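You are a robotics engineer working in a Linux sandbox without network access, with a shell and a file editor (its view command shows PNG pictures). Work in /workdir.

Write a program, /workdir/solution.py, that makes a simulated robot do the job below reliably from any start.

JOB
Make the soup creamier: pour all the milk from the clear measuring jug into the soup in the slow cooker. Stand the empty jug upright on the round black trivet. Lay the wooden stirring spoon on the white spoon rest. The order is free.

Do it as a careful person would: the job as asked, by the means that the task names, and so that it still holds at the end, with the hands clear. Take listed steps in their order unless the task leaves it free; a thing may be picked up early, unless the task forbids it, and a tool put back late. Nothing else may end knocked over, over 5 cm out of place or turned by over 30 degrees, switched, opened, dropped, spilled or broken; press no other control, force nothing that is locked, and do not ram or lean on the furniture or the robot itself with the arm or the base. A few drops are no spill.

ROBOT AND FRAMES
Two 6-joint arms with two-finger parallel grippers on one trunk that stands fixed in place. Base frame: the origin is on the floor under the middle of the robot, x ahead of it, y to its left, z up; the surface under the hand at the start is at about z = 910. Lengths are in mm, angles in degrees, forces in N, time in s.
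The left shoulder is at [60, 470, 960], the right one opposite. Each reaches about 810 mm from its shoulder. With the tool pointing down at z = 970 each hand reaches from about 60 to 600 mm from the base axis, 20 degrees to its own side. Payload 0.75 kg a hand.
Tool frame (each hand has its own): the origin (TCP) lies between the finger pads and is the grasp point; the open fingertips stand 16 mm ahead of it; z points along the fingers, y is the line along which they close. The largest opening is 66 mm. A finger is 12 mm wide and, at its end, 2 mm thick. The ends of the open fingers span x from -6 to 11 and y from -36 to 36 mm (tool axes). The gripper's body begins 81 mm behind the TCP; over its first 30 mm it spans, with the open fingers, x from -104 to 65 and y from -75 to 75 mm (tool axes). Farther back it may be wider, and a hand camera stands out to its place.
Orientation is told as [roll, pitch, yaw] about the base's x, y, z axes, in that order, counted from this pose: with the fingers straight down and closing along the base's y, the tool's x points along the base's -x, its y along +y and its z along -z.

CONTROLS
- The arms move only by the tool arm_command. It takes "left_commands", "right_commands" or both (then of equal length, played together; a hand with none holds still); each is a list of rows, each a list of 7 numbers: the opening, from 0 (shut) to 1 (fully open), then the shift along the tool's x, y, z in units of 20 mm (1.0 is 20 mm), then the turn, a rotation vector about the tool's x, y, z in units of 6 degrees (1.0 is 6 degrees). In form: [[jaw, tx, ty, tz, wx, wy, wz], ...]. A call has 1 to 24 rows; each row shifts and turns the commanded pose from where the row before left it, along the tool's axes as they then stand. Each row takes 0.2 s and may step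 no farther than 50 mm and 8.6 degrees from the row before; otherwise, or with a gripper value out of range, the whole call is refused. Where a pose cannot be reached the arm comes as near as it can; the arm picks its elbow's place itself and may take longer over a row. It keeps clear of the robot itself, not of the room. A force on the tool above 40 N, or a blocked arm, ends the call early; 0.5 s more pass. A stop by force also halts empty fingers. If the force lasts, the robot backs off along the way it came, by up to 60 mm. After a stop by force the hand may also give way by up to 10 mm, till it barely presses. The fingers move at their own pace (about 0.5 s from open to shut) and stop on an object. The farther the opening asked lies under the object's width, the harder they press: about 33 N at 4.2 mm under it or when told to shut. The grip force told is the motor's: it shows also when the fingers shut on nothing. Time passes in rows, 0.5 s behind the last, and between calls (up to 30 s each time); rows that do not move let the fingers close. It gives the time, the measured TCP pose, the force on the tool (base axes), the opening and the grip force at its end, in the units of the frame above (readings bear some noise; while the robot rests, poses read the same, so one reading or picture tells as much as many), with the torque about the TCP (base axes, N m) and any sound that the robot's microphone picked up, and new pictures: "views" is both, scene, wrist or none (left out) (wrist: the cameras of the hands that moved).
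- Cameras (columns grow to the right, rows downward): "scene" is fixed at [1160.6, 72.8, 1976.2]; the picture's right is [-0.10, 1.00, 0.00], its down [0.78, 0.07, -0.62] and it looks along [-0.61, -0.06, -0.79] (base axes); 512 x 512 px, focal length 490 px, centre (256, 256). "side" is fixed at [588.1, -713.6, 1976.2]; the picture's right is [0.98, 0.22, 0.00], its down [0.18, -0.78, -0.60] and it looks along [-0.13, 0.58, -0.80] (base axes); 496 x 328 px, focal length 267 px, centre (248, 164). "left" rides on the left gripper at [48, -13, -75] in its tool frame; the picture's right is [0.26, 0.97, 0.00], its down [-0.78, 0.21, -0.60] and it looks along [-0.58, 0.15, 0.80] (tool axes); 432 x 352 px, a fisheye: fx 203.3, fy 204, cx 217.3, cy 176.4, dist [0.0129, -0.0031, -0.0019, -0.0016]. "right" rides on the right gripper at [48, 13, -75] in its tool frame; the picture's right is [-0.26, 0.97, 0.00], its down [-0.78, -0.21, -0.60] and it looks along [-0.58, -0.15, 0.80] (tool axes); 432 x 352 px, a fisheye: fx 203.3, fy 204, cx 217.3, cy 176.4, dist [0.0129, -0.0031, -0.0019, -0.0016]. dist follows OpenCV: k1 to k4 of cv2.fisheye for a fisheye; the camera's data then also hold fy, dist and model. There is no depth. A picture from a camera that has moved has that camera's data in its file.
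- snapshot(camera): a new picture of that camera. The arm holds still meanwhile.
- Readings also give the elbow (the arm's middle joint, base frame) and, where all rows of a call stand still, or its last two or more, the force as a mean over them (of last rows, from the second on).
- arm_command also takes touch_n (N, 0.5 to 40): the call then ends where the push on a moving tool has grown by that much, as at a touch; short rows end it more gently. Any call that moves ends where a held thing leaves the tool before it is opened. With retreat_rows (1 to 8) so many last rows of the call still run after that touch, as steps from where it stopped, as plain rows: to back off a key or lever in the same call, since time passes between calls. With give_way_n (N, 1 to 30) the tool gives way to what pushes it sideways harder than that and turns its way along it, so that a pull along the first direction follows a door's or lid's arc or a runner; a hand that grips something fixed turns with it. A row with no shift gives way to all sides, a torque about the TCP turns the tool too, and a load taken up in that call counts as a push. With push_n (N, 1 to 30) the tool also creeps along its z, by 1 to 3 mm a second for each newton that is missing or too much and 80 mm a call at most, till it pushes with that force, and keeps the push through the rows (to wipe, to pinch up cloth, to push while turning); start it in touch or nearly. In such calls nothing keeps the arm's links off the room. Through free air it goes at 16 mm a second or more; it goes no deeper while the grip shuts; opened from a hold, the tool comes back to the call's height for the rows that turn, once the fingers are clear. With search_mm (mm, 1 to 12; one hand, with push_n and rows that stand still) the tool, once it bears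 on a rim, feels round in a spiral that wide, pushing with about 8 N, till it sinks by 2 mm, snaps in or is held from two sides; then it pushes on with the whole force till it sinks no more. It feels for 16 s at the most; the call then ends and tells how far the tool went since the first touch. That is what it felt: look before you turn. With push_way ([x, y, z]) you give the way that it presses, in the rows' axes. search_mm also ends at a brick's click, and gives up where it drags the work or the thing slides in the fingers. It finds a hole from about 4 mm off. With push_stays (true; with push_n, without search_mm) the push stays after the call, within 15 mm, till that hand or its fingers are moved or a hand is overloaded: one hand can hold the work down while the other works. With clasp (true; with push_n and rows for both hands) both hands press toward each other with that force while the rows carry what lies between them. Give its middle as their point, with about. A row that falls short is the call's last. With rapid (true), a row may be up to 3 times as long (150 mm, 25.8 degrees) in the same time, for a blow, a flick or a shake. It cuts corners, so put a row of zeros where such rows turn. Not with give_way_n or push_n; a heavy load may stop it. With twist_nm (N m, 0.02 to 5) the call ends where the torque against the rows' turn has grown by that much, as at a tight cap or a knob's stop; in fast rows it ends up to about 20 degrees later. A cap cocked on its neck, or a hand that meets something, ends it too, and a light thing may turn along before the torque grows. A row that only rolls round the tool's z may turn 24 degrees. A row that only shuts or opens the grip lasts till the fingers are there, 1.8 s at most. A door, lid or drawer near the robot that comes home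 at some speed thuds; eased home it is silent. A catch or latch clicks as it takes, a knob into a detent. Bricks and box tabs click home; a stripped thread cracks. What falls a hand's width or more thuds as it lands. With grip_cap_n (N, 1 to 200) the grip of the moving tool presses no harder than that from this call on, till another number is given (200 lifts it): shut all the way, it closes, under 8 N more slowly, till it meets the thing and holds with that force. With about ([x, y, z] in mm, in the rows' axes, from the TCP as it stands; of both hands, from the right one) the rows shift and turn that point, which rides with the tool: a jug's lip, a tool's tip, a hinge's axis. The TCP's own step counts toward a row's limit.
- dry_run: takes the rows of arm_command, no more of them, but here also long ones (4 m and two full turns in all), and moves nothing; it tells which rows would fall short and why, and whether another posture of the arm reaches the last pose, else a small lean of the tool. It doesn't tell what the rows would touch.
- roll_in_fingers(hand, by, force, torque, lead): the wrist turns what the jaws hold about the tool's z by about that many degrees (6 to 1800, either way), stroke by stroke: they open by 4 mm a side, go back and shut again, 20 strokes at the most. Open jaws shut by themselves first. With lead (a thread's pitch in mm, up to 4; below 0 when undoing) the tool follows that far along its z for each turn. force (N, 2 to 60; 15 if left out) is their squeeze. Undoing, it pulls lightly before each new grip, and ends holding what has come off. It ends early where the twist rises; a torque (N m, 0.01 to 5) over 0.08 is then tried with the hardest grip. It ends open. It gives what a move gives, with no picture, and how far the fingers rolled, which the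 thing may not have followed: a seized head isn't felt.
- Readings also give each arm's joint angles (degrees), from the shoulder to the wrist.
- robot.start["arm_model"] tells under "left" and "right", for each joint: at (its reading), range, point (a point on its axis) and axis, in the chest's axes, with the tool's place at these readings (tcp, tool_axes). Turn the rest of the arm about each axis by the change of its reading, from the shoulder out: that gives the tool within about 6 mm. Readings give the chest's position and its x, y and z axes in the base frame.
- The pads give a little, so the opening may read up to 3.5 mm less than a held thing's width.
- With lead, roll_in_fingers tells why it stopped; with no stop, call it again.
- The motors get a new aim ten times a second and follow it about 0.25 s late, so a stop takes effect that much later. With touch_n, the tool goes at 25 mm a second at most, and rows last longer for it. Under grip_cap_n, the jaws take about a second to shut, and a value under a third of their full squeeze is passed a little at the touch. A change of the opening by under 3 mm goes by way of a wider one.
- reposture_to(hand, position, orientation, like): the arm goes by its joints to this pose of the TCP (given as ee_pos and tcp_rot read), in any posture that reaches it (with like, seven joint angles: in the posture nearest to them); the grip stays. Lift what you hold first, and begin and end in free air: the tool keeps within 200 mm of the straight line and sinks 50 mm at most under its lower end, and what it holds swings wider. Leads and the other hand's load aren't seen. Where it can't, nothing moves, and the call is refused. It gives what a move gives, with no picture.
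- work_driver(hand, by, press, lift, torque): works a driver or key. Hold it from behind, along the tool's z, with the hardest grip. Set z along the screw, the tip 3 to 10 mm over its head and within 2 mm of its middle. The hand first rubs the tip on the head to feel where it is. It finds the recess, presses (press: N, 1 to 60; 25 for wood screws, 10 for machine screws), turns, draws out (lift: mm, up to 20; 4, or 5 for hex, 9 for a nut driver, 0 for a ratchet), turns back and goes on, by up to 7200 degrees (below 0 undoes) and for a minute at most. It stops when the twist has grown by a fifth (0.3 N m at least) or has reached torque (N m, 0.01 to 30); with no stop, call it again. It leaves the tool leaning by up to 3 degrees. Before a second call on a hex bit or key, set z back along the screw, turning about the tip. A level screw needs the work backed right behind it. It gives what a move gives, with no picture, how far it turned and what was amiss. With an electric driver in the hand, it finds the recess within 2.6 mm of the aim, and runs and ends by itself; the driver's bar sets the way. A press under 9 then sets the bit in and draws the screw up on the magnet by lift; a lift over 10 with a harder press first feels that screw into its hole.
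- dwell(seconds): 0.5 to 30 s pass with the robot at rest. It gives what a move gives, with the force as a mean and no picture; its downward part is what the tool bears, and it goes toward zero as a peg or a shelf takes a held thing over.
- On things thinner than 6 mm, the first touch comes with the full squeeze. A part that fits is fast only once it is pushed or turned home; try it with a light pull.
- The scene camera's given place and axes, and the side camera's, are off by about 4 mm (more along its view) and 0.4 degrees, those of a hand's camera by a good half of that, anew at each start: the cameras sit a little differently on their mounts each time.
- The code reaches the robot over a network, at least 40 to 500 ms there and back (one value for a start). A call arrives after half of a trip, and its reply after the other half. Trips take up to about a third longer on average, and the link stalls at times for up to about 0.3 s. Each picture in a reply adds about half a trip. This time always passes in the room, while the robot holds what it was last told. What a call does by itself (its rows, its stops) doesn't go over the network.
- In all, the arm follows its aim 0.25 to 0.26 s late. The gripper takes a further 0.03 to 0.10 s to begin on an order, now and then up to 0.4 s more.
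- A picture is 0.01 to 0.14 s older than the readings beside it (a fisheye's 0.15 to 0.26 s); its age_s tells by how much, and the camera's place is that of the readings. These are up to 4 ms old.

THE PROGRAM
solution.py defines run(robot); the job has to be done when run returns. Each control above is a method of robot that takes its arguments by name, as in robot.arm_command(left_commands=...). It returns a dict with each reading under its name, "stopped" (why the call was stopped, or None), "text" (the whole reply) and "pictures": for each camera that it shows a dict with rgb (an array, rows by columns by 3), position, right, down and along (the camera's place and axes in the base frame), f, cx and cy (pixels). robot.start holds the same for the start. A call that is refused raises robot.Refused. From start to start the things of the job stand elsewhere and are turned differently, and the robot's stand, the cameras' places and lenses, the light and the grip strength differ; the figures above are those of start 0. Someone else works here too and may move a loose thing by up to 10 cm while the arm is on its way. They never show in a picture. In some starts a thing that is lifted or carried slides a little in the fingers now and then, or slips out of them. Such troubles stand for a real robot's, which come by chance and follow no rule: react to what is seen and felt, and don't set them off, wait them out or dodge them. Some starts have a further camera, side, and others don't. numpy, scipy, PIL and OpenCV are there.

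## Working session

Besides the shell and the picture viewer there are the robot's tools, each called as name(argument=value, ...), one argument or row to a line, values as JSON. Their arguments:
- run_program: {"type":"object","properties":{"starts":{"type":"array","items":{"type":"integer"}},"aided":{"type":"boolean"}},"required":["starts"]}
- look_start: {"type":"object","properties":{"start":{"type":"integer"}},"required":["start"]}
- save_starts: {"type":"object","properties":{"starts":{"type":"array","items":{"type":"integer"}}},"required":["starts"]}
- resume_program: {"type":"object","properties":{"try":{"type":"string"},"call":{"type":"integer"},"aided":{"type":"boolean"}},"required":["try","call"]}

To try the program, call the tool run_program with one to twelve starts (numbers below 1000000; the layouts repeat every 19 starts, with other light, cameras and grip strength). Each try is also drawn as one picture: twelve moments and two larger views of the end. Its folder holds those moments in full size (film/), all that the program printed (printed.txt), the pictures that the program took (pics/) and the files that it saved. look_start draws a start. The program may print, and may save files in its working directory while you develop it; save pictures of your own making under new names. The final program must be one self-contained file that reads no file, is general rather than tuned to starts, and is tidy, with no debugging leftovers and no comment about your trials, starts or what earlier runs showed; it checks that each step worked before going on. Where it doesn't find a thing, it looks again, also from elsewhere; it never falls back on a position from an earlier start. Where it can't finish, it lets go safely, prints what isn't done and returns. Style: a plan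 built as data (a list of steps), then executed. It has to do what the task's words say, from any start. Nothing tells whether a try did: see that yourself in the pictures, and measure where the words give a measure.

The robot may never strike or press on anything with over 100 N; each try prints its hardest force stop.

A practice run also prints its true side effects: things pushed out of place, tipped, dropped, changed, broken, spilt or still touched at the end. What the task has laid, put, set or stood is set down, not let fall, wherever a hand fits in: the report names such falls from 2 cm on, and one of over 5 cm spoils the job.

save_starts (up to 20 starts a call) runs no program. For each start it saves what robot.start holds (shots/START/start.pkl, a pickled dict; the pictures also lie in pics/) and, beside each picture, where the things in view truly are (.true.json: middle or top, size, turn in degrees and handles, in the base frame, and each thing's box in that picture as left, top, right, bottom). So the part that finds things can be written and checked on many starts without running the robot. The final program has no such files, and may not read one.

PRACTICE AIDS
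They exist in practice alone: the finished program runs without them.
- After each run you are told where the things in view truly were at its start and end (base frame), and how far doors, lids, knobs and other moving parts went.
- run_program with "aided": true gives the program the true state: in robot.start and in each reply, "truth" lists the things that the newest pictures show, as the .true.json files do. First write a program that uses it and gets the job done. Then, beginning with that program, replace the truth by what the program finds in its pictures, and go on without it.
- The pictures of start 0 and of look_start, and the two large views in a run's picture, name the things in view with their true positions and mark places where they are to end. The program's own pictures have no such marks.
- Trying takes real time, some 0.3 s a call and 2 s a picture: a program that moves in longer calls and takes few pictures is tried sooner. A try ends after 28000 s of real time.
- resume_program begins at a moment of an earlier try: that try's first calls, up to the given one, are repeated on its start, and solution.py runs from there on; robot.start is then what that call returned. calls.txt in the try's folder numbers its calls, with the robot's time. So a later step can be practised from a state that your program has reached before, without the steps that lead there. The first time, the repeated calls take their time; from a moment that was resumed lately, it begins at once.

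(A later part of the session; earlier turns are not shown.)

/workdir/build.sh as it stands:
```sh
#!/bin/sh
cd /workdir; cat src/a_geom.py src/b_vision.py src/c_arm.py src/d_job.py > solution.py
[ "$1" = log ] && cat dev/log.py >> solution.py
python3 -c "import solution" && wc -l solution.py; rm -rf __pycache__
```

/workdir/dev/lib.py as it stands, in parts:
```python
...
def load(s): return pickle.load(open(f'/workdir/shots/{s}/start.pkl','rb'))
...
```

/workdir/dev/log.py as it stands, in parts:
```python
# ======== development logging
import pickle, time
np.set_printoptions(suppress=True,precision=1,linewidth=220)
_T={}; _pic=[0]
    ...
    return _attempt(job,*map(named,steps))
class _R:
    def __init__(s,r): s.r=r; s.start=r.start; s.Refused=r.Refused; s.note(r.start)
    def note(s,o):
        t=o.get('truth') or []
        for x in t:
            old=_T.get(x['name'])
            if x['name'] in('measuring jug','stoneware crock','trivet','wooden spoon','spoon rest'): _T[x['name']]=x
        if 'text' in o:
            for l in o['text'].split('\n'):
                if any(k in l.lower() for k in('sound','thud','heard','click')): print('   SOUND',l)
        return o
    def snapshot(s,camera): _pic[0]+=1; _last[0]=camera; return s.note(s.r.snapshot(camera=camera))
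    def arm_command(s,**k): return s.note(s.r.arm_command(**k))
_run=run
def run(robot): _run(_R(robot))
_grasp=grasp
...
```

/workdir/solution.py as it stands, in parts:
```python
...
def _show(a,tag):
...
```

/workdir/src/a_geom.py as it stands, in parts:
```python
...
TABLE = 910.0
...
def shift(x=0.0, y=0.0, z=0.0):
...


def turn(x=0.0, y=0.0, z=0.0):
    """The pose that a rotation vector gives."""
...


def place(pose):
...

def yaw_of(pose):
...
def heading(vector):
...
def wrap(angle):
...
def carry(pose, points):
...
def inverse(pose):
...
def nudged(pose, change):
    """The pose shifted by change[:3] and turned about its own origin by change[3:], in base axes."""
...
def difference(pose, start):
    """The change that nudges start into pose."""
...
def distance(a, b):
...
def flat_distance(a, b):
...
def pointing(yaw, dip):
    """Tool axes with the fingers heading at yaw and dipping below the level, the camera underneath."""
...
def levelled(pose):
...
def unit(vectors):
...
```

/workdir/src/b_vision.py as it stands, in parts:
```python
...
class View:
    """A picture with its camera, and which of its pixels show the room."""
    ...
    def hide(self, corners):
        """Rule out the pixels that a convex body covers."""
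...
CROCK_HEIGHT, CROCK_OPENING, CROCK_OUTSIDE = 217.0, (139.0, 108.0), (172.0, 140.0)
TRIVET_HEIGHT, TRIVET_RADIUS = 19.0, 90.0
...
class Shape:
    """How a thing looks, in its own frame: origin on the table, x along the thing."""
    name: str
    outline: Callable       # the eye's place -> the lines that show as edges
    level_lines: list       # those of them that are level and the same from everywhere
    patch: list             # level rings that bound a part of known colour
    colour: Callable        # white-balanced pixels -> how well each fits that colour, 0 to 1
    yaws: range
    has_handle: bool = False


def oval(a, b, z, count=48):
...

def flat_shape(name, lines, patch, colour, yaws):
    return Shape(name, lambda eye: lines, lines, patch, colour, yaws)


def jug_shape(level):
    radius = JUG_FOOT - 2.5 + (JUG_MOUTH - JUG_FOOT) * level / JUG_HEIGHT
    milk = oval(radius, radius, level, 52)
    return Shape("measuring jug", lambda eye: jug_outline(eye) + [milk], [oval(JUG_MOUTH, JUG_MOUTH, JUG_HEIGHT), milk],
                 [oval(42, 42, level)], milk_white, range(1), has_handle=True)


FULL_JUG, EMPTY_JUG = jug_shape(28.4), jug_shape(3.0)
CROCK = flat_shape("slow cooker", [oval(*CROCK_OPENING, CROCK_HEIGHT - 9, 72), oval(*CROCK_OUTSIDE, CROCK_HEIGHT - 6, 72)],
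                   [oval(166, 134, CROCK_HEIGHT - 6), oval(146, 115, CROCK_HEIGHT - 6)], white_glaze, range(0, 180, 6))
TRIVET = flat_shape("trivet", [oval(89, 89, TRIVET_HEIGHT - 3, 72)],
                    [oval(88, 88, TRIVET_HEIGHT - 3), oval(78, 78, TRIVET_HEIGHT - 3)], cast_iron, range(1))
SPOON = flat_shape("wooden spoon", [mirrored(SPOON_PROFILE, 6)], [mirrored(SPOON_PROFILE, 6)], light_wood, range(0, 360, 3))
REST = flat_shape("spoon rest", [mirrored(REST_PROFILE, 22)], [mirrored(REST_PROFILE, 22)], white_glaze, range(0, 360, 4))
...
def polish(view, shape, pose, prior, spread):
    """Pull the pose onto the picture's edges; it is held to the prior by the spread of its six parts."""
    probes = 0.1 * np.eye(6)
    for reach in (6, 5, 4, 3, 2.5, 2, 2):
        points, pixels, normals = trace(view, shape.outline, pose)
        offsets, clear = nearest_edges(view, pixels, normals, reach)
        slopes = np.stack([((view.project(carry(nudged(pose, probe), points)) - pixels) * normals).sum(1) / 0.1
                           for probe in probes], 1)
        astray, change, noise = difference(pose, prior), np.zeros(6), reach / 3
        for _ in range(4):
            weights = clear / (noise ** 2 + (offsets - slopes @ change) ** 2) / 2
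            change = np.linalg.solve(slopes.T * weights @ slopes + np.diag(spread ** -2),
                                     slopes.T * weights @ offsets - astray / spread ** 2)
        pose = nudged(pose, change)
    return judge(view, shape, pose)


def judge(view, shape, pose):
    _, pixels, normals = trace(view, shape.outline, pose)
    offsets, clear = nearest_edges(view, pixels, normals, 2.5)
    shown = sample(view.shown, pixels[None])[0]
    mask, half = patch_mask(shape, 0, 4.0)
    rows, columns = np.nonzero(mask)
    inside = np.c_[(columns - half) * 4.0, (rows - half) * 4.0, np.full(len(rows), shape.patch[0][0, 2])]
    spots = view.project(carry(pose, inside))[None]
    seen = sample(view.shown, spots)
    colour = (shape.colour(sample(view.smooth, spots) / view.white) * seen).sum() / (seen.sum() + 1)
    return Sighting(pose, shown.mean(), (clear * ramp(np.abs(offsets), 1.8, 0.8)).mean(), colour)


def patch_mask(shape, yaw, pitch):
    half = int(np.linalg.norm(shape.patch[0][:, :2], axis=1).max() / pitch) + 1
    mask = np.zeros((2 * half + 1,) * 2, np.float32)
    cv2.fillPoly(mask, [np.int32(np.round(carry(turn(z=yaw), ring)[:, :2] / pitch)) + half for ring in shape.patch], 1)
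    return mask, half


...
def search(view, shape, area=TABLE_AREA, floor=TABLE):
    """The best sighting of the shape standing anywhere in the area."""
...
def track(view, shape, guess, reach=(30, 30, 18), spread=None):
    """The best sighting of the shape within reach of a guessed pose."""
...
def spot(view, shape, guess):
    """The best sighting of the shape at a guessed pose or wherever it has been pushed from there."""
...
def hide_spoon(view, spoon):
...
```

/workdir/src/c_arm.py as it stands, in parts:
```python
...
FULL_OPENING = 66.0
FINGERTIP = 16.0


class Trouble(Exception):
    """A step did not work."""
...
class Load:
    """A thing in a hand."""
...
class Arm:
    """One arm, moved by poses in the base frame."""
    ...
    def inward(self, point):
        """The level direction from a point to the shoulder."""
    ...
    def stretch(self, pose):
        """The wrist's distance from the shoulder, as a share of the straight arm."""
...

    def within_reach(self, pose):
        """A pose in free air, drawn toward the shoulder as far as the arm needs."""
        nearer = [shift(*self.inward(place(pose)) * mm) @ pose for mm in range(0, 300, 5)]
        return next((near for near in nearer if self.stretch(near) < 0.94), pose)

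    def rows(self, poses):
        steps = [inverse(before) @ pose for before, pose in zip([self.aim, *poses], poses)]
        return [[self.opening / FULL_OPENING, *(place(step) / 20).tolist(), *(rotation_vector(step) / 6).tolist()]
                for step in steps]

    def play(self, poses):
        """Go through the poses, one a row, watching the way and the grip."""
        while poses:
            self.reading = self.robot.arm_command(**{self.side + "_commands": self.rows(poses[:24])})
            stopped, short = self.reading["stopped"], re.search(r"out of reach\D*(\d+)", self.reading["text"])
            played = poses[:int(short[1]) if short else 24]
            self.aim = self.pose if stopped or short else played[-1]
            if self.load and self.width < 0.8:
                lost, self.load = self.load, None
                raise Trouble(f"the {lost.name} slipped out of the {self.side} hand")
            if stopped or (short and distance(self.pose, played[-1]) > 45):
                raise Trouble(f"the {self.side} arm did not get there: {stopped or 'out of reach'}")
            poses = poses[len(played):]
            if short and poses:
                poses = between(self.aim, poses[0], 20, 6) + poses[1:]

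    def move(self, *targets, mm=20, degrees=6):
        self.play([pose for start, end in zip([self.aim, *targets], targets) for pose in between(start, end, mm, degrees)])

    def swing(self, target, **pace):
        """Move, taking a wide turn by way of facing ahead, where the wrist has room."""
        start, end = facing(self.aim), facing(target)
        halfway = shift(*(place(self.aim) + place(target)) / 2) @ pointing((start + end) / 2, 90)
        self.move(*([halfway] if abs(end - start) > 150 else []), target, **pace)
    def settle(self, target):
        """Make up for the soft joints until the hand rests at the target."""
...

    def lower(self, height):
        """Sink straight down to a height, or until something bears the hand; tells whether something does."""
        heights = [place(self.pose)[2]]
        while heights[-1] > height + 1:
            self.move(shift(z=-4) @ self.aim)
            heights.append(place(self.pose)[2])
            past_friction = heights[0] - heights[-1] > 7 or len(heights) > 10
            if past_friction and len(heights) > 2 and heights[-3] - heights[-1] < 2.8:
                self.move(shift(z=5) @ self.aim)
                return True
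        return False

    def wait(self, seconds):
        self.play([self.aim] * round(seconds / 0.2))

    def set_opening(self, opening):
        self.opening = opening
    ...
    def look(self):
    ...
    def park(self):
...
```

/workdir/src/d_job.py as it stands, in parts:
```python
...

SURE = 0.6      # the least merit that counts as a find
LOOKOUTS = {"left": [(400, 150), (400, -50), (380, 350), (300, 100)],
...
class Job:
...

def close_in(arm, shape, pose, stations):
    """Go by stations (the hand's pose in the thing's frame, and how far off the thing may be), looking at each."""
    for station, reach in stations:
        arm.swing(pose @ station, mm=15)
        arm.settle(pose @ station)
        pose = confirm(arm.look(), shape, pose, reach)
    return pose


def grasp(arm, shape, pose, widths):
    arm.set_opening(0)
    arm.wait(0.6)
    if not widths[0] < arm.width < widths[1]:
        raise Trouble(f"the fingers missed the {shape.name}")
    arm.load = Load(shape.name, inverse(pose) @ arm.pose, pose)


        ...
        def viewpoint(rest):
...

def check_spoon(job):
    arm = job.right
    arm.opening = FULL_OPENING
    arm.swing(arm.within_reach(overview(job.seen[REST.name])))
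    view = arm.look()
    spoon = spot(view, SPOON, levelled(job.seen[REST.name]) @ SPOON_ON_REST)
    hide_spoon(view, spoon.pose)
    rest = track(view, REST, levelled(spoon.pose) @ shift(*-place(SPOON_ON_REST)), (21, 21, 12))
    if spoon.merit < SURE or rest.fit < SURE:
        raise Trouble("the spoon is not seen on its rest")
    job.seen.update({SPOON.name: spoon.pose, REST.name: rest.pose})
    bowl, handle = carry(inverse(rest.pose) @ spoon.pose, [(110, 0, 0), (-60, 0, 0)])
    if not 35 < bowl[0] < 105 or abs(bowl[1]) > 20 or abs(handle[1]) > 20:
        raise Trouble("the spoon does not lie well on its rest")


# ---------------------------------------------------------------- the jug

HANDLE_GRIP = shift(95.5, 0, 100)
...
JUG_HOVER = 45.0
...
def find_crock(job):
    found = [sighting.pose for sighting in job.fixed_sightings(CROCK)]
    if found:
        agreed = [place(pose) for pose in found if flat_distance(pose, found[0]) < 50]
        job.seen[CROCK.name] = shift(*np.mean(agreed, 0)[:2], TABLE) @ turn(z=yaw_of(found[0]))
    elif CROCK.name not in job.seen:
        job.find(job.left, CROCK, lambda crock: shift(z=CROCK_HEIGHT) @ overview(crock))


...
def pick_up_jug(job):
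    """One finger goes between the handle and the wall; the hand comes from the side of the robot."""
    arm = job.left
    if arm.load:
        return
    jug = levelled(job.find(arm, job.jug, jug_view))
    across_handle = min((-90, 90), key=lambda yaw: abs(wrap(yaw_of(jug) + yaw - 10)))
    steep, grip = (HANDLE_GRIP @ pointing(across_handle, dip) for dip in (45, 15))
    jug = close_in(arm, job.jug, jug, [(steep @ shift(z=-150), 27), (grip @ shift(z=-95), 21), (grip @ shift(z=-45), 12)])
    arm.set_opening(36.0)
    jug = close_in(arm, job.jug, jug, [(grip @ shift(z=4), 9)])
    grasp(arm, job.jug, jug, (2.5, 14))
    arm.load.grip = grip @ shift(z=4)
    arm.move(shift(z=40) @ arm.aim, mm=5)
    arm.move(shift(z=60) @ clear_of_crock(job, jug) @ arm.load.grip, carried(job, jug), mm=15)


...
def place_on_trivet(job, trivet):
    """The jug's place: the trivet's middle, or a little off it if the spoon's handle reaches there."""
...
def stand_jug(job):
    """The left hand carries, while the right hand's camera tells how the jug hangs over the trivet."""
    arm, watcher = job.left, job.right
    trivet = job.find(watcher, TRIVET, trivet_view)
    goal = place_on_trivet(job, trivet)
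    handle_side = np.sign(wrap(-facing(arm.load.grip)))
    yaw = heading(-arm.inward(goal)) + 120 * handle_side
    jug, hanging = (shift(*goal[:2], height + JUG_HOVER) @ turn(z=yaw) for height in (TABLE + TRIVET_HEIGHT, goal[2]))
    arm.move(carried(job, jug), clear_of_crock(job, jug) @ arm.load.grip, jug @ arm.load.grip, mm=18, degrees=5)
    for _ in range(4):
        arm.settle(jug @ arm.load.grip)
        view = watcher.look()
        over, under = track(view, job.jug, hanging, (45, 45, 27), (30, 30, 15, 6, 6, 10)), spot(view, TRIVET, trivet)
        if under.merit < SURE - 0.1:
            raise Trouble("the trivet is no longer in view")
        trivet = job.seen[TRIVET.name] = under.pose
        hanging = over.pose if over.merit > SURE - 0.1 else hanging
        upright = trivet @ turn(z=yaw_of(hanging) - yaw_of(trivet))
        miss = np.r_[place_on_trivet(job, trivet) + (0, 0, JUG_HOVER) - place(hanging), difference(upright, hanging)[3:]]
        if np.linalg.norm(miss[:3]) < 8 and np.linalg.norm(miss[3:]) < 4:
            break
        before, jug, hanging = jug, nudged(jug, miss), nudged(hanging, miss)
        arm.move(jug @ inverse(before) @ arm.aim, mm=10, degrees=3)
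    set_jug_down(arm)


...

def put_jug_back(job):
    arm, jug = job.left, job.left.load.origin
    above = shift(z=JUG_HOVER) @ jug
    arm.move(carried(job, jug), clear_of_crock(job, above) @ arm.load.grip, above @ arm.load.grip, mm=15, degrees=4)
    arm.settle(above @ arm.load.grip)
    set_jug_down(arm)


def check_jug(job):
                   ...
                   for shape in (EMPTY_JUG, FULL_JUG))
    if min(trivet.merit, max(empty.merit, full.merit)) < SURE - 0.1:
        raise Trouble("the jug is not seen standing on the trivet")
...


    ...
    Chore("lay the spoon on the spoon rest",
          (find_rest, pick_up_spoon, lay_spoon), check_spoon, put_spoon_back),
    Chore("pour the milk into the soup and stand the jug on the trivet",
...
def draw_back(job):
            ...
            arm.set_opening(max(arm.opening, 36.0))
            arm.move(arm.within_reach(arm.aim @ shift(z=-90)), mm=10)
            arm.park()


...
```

```bash
cd /workdir && cp -r src src_v12 && python3 - <<'E'
import re
def sub(f,a,b,n=1):
    s=open(f).read(); assert s.count(a)>=1,(f,a); open(f,'w').write(s.replace(a,b) if n==0 else s.replace(a,b,n))
def cut(f,a,b,new):
    s=open(f).read(); i=s.index(a); j=s.index(b,i); open(f,'w').write(s[:i]+new+s[j:])
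f='src/c_arm.py'
cut(f,'    def within_reach','    def rows','''    def within_reach(self, pose):
        """A pose in free air, drawn toward the shoulder as far as the arm needs."""
        nearer = [shift(*self.inward(place(pose)) * mm) @ pose for mm in range(0, 300, 5)]
        return next((near for near in nearer if self.stretch(near) < EASY_STRETCH), pose)

''')
sub(f,'FINGERTIP = 16.0\n','EASY_STRETCH = 0.91     # on a straighter arm, the friction of the joints reads as a blow\n')
cut(f,'    def play','    def move','''    def play(self, poses):
        """Go through the poses, one a row, watching the way and the grip."""
        for batch in (poses[i:i + 24] for i in range(0, len(poses), 24)):
            self.reading = self.robot.arm_command(**{self.side + "_commands": self.rows(batch)})
            stopped, short = self.reading["stopped"], re.search(r"out of reach\\D*(\\d+)", self.reading["text"])
            last_reached = [self.aim, *batch][int(short[1]) - 1 if short else -1]
            self.aim = self.pose if stopped or short else last_reached
            if self.load and (self.width < 0.8 or "left the tool" in (stopped or "")):
                lost, self.load = self.load, None
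                raise Trouble(f"the {lost.name} slipped out of the {self.side} hand")
            if short and not stopped:
                self.reposture(last_reached)
            if stopped or short:
                raise Trouble(f"the {self.side} arm did not get there: {stopped or 'out of reach'}")

    def reposture(self, pose):
        """Go to a pose by the joints, which also makes the commanded pose known again."""
        angles = Rotation.from_matrix((pose @ turn(y=180))[:3, :3]).as_euler("xyz", degrees=True)
        self.reading = self.robot.reposture_to(hand=self.side, position=place(pose).tolist(), orientation=angles.tolist(),
                                               like=list(self.reading[self.side + "_joint angles"]))
        self.aim = pose

''')
cut(f,'    def lower','    def wait','''    def lower(self, height):
        """Sink straight down until something bears the hand, which is to be at about that height."""
        heights = [place(self.pose)[2]] * 2
        while heights[-1] > height - 20:
            self.move(shift(z=-4) @ self.aim)
            heights.append(place(self.pose)[2])
            pressing = self.reading[self.side + "_force"][2] > 18 or len(heights) > 50
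            if pressing and heights[-1] > height + 20:
                self.move(shift(z=40) @ self.aim, mm=10)
                raise Trouble(f"something is in the {self.side} hand's way")
            if pressing or (heights[-1] < height + 12 and heights[-3] - heights[-1] < 4.6):
                self.move(shift(z=4) @ self.aim)
                return
        raise Trouble(f"the {self.side} hand found nothing to bear it")

''')
f='src/b_vision.py'
sub(f,'    has_handle: bool = False\n','    sure: float = 0.72      # the least merit that counts as a find\n    has_handle: bool = False\n')
sub(f,'range(1), has_handle=True)','range(1), sure=0.55, has_handle=True)')
sub(f,'def flat_shape(name, lines, patch, colour, yaws):\n    return Shape(name, lambda eye: lines, lines, patch, colour, yaws)','def flat_shape(name, lines, *looks):\n    return Shape(name, lambda eye: lines, lines, *looks)')
sub(f,'white_glaze, range(0, 180, 6))','white_glaze, range(0, 180, 6), 0.6)')
sub(f,'cast_iron, range(1))','cast_iron, range(1), 0.6)')

f='src/d_job.py'
cut(f,'SURE = 0.6','def close_in','''FITS = 0.6      # the least fit that confirms a thing where it is expected
LOOKOUTS = {"left": [(400, 150), (400, -50), (380, 350), (300, 100)],
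            "right": [(450, -350), (420, -150), (450, -550), (300, -350)]}


class Job:
    """The robot, and where it last saw each thing."""

    def __init__(self, robot):
        self.robot = robot
        self.left, self.right = Arm(robot, "left"), Arm(robot, "right")
        self.cameras = [name for name in robot.start["pictures"] if name not in ("left", "right")]
        self.seen, self.camera_errors = {}, {}
        self.jug = FULL_JUG

    def view_of(self, shape, view):
        """The view without what is known to cover a thing."""
        if shape is not CROCK and CROCK.name in self.seen and not view.on_hand:
            view.hide(carry(self.seen[CROCK.name], oval(*CROCK_OUTSIDE, CROCK_HEIGHT)))
        if shape is REST and SPOON.name in self.seen:
            hide_spoon(view, self.seen[SPOON.name])
        return view

    def fixed_sightings(self, shape):
        """The poses at which the fixed cameras surely see a thing, by camera, the surest first."""
        found = {camera: search(self.view_of(shape, View(self.robot.snapshot(camera=camera)["pictures"][camera])), shape)
                 for camera in self.cameras}
        return {camera: levelled(found[camera].pose) for camera in sorted(found, key=lambda camera: -found[camera].merit)
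                if found[camera].merit > shape.sure}

    def guesses(self, arm, shape):
        """Where a thing may be: by the fixed cameras, where it just was, then by the hand's camera."""
        yield from self.fixed_sightings(shape).values()
        if shape.name in self.seen:
            yield levelled(self.seen[shape.name])
        for x, y in LOOKOUTS[arm.side]:
            arm.swing(arm.within_reach(shift(x, y, TABLE) @ pointing(0, 60) @ shift(z=-330)))
            sighting = search(self.view_of(shape, arm.look()), shape)
            if sighting.merit > shape.sure - 0.1:
                yield levelled(sighting.pose)

    def find(self, arm, shape, viewpoint):
        """A thing's pose as the hand's camera sees it from a viewpoint that goes with it, following it if it moves."""
        for guess in self.guesses(arm, shape):
            for _ in range(3):
                arm.swing(arm.within_reach(viewpoint(guess)))
                sighting = spot(self.view_of(shape, arm.look()), shape, guess)
                if sighting.merit < shape.sure:
                    break
                if flat_distance(sighting.pose, guess) < 50:
                    self.seen[shape.name] = sighting.pose
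                    return sighting.pose
                guess = levelled(sighting.pose)
        raise Trouble(f"the {shape.name} is not to be found")

    def watch(self, shape):
        """Learn the fixed cameras' errors at a thing that the hand has just measured."""
        sightings, pose = self.fixed_sightings(shape), self.seen[shape.name]
        self.camera_errors = {camera: difference(sighted, pose) for camera, sighted in sightings.items()
                              if flat_distance(sighted, pose) < 40}
        if sightings and not self.camera_errors:
            raise Trouble(f"the {shape.name} is no longer where it was")

    def has_moved(self, shape):
        """Whether the fixed cameras show the watched thing at a new place, which is then noted."""
        poses = [nudged(sighted, -self.camera_errors[camera]) for camera, sighted in self.fixed_sightings(shape).items()
                 if camera in self.camera_errors]
        moved = bool(poses) and all(flat_distance(pose, self.seen[shape.name]) > 8 for pose in poses)
        if moved:
            self.seen[shape.name] = poses[0]
        return moved


def confirm(view, shape, pose, reach):
    """The pose of a thing that has to be within reach of where it was seen before."""
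    sighting = track(view, shape, pose, (reach,) * 3, (reach, reach, reach / 2, 3, 3, reach / 10))
    if sighting.fit < FITS or distance(sighting.pose, pose) > 1.5 * reach:
        raise Trouble(f"the {shape.name} is no longer where it was")
    return sighting.pose


''')
cut(f,'def grasp','def check_spoon','''def grasp(arm, shape, pose, grip, widths):
    arm.set_opening(0)
    arm.wait(0.6)
    if not widths[0] < arm.width < widths[1]:
        raise Trouble(f"the fingers missed the {shape.name}")
    arm.load = Load(shape.name, grip, pose)


def release(arm, opening):
    arm.load = None
    arm.set_opening(opening)


def overview(pose):
    return shift(*place(pose)) @ pointing(0, 70) @ shift(z=-250)


# ---------------------------------------------------------------- the spoon

SPOON_NECK = shift(36, 0, 17)       # the grasp point, with the fingertips level with the spoon's underside
SPOON_CARRIED, SPOON_HOVER = 120.0, 35.0
SPOON_ON_REST = shift(x=-32, z=16)


def spoon_grip(*places):
    """The hand's pose in the spoon's frame: the camera over its bowl, if the wrist turns so far at all the places."""
    over_bowl = all(-120 < wrap(yaw_of(pose) + 180) < 160 for pose in places)
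    return SPOON_NECK @ pointing(180 if over_bowl else 0, 90)


def leaning(arm, spoon, grip):
    """The grip, rolled about the spoon as far as the arm's reach needs."""
    grips = [turn(x=lean) @ grip for lean in range(-26, 27, 2)]
    return min(grips, key=lambda rolled: (max(arm.stretch(spoon @ rolled @ shift(z=-SPOON_HOVER)), EASY_STRETCH),
                                          abs(rolled[1, 2])))


def close_in_from_above(arm, shape, pose, grip):
    return close_in(arm, shape, pose, [(grip @ shift(x=35, z=-SPOON_CARRIED), 27), (grip @ shift(z=-SPOON_HOVER), 15)])


def measure_rest(job):
    """The hand's camera measures the rest from where the spoon will be laid, since a held spoon hides it."""
    arm = job.right
    if arm.load:
        return
    rest = levelled(job.find(arm, REST, overview))
    grip = SPOON_ON_REST @ leaning(arm, rest @ SPOON_ON_REST, spoon_grip(rest))
    arm.opening = FULL_OPENING
    rest = close_in_from_above(arm, REST, rest, grip)
    job.seen[REST.name] = shift(z=TABLE - place(rest)[2]) @ levelled(rest)
    arm.move(arm.within_reach(shift(x=-80, z=SPOON_CARRIED) @ arm.aim))
    job.watch(REST)


def pick_up_spoon(job):
    arm = job.right
    if arm.load:
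        return
    spoon = levelled(job.find(arm, SPOON, overview))
    upright = spoon_grip(spoon, job.seen[REST.name])
    grip = leaning(arm, spoon, upright)
    arm.opening = 42.0
    spoon = levelled(close_in_from_above(arm, SPOON, spoon, grip))
    arm.settle(shift(z=SPOON_HOVER) @ spoon @ grip)
    arm.lower(place(spoon @ grip)[2] - 3)
    grasp(arm, SPOON, levelled(confirm(arm.look(), SPOON, spoon, 9)), upright, (12, 30))
    arm.move(arm.aim @ shift(z=-SPOON_CARRIED), mm=10)


def bring_spoon(arm, spoon):
    """Carry the spoon to a little over a place, and tell the hand's height when it lies there."""
    hand = spoon @ leaning(arm, spoon, arm.load.grip)
    arm.move(arm.aim @ shift(z=min(0, place(arm.aim)[2] - TABLE - SPOON_CARRIED)), mm=10)
    arm.swing(arm.within_reach(hand @ shift(z=-SPOON_CARRIED)), mm=15)
    arm.move(shift(z=SPOON_HOVER) @ hand, mm=10)
    arm.settle(shift(z=SPOON_HOVER) @ hand)
    return place(hand)[2]


def set_spoon_down(arm, height):
    arm.lower(height)
    release(arm, arm.width + 10)
    arm.move(arm.aim @ shift(z=-SPOON_CARRIED), mm=10)


def lay_spoon(job):
    for _ in range(3):
        height = bring_spoon(job.right, job.seen[REST.name] @ SPOON_ON_REST)
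        if not job.has_moved(REST):
            break
    set_spoon_down(job.right, height)


def put_spoon_back(job):
    set_spoon_down(job.right, bring_spoon(job.right, job.right.load.origin))


''')
cut(f,'def check_spoon','# ---------------------------------------------------------------- the jug','''def check_spoon(job):
    arm, rest = job.right, levelled(job.seen[REST.name])
    arm.opening = FULL_OPENING
    arm.swing(arm.within_reach(overview(rest)))
    view = arm.look()
    spoon = spot(view, SPOON, rest @ SPOON_ON_REST)
    if spoon.merit < SPOON.sure:
        raise Trouble("the spoon is not seen")
    job.seen[SPOON.name] = spoon.pose
    hide_spoon(view, spoon.pose)
    rest = track(view, REST, levelled(spoon.pose) @ inverse(SPOON_ON_REST), (21, 21, 12))
    bowl, handle = carry(inverse(rest.pose) @ spoon.pose, [(110, 0, 0), (-60, 0, 0)])
    if rest.fit < FITS or not 30 < bowl[0] < 115 or abs(bowl[1]) > 20 or abs(handle[1]) > 20:
        raise Trouble("the spoon does not lie well on its rest")
    job.seen[REST.name] = rest.pose


''')
sub(f,'[sighting.pose for sighting in job.fixed_sightings(CROCK)]','list(job.fixed_sightings(CROCK).values())')
sub(f,'key=lambda yaw: abs(wrap(yaw_of(jug) + yaw - 10)))','key=lambda yaw: abs(wrap(yaw_of(jug) + yaw - heading(-arm.inward(place(jug))))))')
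sub(f,'''    grasp(arm, job.jug, jug, (2.5, 14))
    arm.load.grip = grip @ shift(z=4)
''','''    grasp(arm, job.jug, jug, grip @ shift(z=4), (2.5, 14))
''')
sub(f,'under.merit < SURE - 0.1','under.merit < TRIVET.sure - 0.1')
sub(f,'over.merit > SURE - 0.1','over.merit > job.jug.sure - 0.1')
cut(f,'    for _ in range(4):\n        arm.settle(jug @','def put_jug_back','''    for _ in range(4):
        arm.settle(jug @ arm.load.grip)
        view = watcher.look()
        over, under = track(view, job.jug, hanging, (45, 45, 27), (30, 30, 15, 6, 6, 10)), spot(view, TRIVET, trivet)
        if under.merit < TRIVET.sure - 0.1:
            raise Trouble("the trivet is no longer in view")
        trivet = job.seen[TRIVET.name] = under.pose
        hanging = over.pose if over.merit > job.jug.sure - 0.1 else hanging
        upright = trivet @ turn(z=yaw_of(hanging) - yaw_of(trivet))
        miss = np.r_[place_on_trivet(job, trivet) + (0, 0, JUG_HOVER) - place(hanging), difference(upright, hanging)[3:]]
        if np.linalg.norm(miss[:2]) < 8 and abs(miss[2]) < 15 and np.linalg.norm(miss[3:]) < 4:
            break
        before, jug, hanging = jug, nudged(jug, miss), nudged(hanging, miss)
        arm.move(jug @ inverse(before) @ arm.aim, mm=10, degrees=3)
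    set_jug_down(arm, place(hanging)[2] - place(trivet)[2] - TRIVET_HEIGHT)


def set_jug_down(arm, gap):
    """Lower the jug through the gap under it until it stands, and take the hand out of its handle."""
    arm.lower(place(arm.pose)[2] - gap)
    release(arm, 38.0)
    arm.move(shift(*unit(arm.aim[:3, 2] * (1, 1, 0)) * -45) @ arm.aim, mm=6)
    arm.move(arm.aim @ shift(z=-50), mm=12)
    arm.park()


''')
sub(f,'    set_jug_down(arm)\n','    set_jug_down(arm, JUG_HOVER)\n')
sub(f,'if min(trivet.merit, max(empty.merit, full.merit)) < SURE - 0.1:','if trivet.merit < TRIVET.sure - 0.1 or max(empty.merit, full.merit) < EMPTY_JUG.sure - 0.05:')
sub(f,'(find_rest, pick_up_spoon','(measure_rest, pick_up_spoon')
sub(f,'''            arm.move(arm.within_reach(arm.aim @ shift(z=-90)), mm=10)
''','''            if place(arm.aim)[2] < TABLE + 170:
                arm.move(arm.within_reach(arm.aim @ shift(z=-90)), mm=10)
''')
f='dev/log.py'
sub(f,"    def arm_command(s,**k): return s.note(s.r.arm_command(**k))\n","    def arm_command(s,**k): return s.note(s.r.arm_command(**k))\n    def reposture_to(s,**k): print('   REPOSTURE',k); return s.note(s.r.reposture_to(**k))\n")
sub(f,"            if x['name'] in(","            if old and x['name'] in('measuring jug','stoneware crock','trivet','wooden spoon','spoon rest') and not _held(x['name']) and np.hypot(*np.subtract(x['centre'],old['centre'])[:2])>12: print('   MOVED',x['name'],old['centre'],old['yaw'],'->',x['centre'],x['yaw'],'t',o.get('time'))\n            if x['name'] in(")
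sub(f,"class _R:","_J=[]\n_ji=Job.__init__\ndef _jinit(s,r): _ji(s,r); _J.append(s)\nJob.__init__=_jinit\ndef _held(n): return any(a.load and a.load.name==n for j in _J for a in(j.left,j.right))\nclass _R:")
E
grep -n "SURE\|FINGERTIP" src/*.py; ./build.sh log
```

```text
1127 solution.py
```

```bash
cd /workdir && python3 - <<'E'
f='src/d_job.py'
s=open(f).read()
a='''        arm.swing(pose @ station, mm=15)
        arm.settle(pose @ station)
'''
b='''        hand = arm.within_reach(pose @ station)
        arm.swing(hand, mm=15)
        arm.settle(hand)
'''
assert a in s; open(f,'w').write(s.replace(a,b))
E
./build.sh log; cat >> solution.py <<'E'
def _run(robot):
    job=Job(robot)
    for a,t in ((job.right,shift(z=250)@job.right.aim),(job.left,shift(600,350,1350)@pointing(20,30)@shift(z=250))):
        try: a.move(t,mm=15,degrees=4)
        except Trouble as e: print('T',e)
        _show(a,'after'); print(difference(a.pose,a.aim), a.reading['text'][:300])
        a.park(); print(difference(a.pose,a.aim))
        a.move(shift(z=-60)@a.aim); print(difference(a.pose,a.aim))
E
```

```text
1128 solution.py
```

run_program(
  starts=[0],
  aided=true,
)

```text
start 0: the program ran to its end; ended at 19 s after 8 calls; force stops 0; side effects: none; picture: runs/013_start0/film.png
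truly, at the start (base frame, mm): measuring jug middle [380.0, 165.0, 983.0], turned 90.0 degrees; stoneware crock middle [650.0, 250.0, 1055.0], turned 76.0 degrees; trivet middle [420.0, -80.0, 920.0], turned 90.0 degrees; wooden spoon middle [391.0, -369.0, 917.0], turned 104.0 degrees; spoon rest middle [526.0, -372.0, 925.0], turned 87.0 degrees; pepper shaker middle [360.0, -580.0, 954.0], turned 130.0 degrees; carrot piece middle [590.0, 351.0, 1094.0], turned 76.0 degrees; potato chunk middle [583.0, 311.0, 1093.0], turned 76.0 degrees; potato chunk middle [593.0, 349.0, 1072.0], turned 76.0 degrees; potato chunk middle [592.0, 311.0, 1072.0], turned 76.0 degrees; carrot piece middle [574.0, 273.0, 1093.0], turned 76.0 degrees; beef crumble middle [600.0, 313.0, 1094.0], turned 76.0 degrees; potato chunk middle [591.0, 311.0, 1040.0], turned 76.0 degrees; melting cheese piece middle [626.0, 348.0, 1097.0], turned 76.0 degrees; potato chunk middle [589.0, 275.0, 1072.0], turned 76.0 degrees; carrot piece middle [603.0, 285.0, 1094.0], turned 76.0 degrees
truly, at the end (base frame, mm): measuring jug middle [380.0, 165.0, 983.0], turned 90.0 degrees; stoneware crock middle [650.0, 250.0, 1055.0], turned 76.0 degrees; trivet middle [420.0, -80.0, 920.0], turned 90.0 degrees; wooden spoon middle [391.0, -369.0, 917.0], turned 104.0 degrees; spoon rest middle [526.0, -372.0, 925.0], turned 87.0 degrees; pepper shaker middle [360.0, -580.0, 954.0], turned 130.0 degrees; slow cooker cord middle [348.0, 345.0, 822.0]; carrot piece middle [590.0, 351.0, 1094.0], turned 76.0 degrees; potato chunk middle [593.0, 349.0, 1072.0], turned 76.0 degrees; potato chunk middle [583.0, 311.0, 1093.0], turned 76.0 degrees; potato chunk middle [592.0, 311.0, 1072.0], turned 76.0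 degrees; potato chunk middle [591.0, 311.0, 1040.0], turned 76.0 degrees; carrot piece middle [574.0, 273.0, 1093.0], turned 76.0 degrees; beef crumble middle [600.0, 313.0, 1094.0], turned 76.0 degrees; melting cheese piece middle [626.0, 348.0, 1097.0], turned 76.0 degrees; potato chunk middle [589.0, 275.0, 1072.0], turned 76.0 degrees
truly, parts that move: right lid clip turns from 90 (shut) to 16 (open) degrees: 16 at the start, 16 to 16 on the way, 16 at the end
   REPOSTURE {'hand': 'right', 'position': [300.5, -469.9, 1232.0294117647059], 'orientation': [0.1, 0.29999999999999405, 0.09999999999999998], 'like': [-0.3, -12.3, 0.0, 66.6, 0.1, 125.7, -0.2]}
   right move t 3 [ 302.4 -470.8 1230.2] err [ 1.9 -0.9 -1.8] F [5.5, -1.4, 11.5] w 66.1 q [ -0. -12.  69.   0. 124.  -0.]   
T the right arm did not get there: out of reach
   right after t 3 [ 302.4 -470.8 1230.2] err [ 1.9 -0.9 -1.8] F [5.5, -1.4, 11.5] w 66.1 q [ -0. -12.  69.   0. 124.  -0.]   
[ 1.9 -0.9 -1.8 -0.   0.6 -0.2] time: 3.1
left_ee_pos: [300.6, 470.6, 1158.4]
left_tcp_rot: [0.0, 0.3, -0.1]
left_force: [-0.3, 0.4, -1.6]
left_torque: [-0.05, -0.21, -0.07]
left_gripper_width: 66.0
left_gripper_force: 0.0
left_joint angles: [-0.1, -19.3, 0.0, 90.7, 0.0, 108.9, -0.2]
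left_elbow: [19.7, 470.6, 1262.4]
right_ee_pos:
[ 2.4  0.7 -3.2  0.   1.6 -0.2]
[ 1.9  0.  -3.4  0.   1.6 -0.3]
   REPOSTURE {'hand': 'left', 'position': [625.9731543359281, 440.47910970568034, 1201.4941176470588], 'orientation': [3.170425077214157, -38.72201486855898, 11.051925072531132], 'like': [8.2, 35.6, 0.0, 16.9, -15.3, 90.9, 15.3]}
   left move t 13 [ 635.1  439.5 1178.7] err [  9.1  -1.  -22.8] F [27.2, -4.0, 15.0] w 66.0 q [  8.  32.  26. -15.  88.  16.]   
T the left arm did not get there: out of reach
   left after t 13 [ 635.1  439.5 1178.7] err [  9.1  -1.  -22.8] F [27.2, -4.0, 15.0] w 66.0 q [  8.  32.  26. -15.  88.  16.]   
[  9.1  -1.  -22.8   0.4   2.4   0.2] time: 13.2
left_ee_pos: [635.1, 439.5, 1178.7]
left_tcp_rot: [4.3, -36.4, 10.6]
left_force: [27.2, -4.0, 15.0]
left_torque: [0.1, 0.36, 0.11]
left_gripper_width: 66.0
left_gripper_force: 0.1
left_joint angles: [8.3, 32.4, 0.0, 26.0, -15.2, 88.0, 16.1]
left_elbow: [267.8, 438.3, 1179.7]
right_ee_pos:
   left move t 17 [ 308.8  469.5 1156.5] err [ 8.2 -1.1 -1.9] F [11.6, -1.0, 7.6] w 66.0 q [  0. -17.  89.  -0. 109.   0.]   
[ 8.2 -1.1 -1.9  0.1  1.1 -0.1]
[ 3.3 -0.7 -3.7  0.   1.7 -0.1]
```

```bash
cd /workdir && python3 - <<'E'
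f='dev/log.py'
s=open(f).read()
s=s.replace("import pickle, time\n","import pickle, time, builtins\ndef print(*a):\n    with open('log.txt','a') as f: builtins.print(*a,file=f)\n    if not str(a[0]).startswith((' ','==')) or 'MOVED' in a[0] or 'SOUND' in a[0]: builtins.print(*[str(x)[:170] for x in a])\n")
open(f,'w').write(s)
E
./build.sh log
```

```text
1131 solution.py
```

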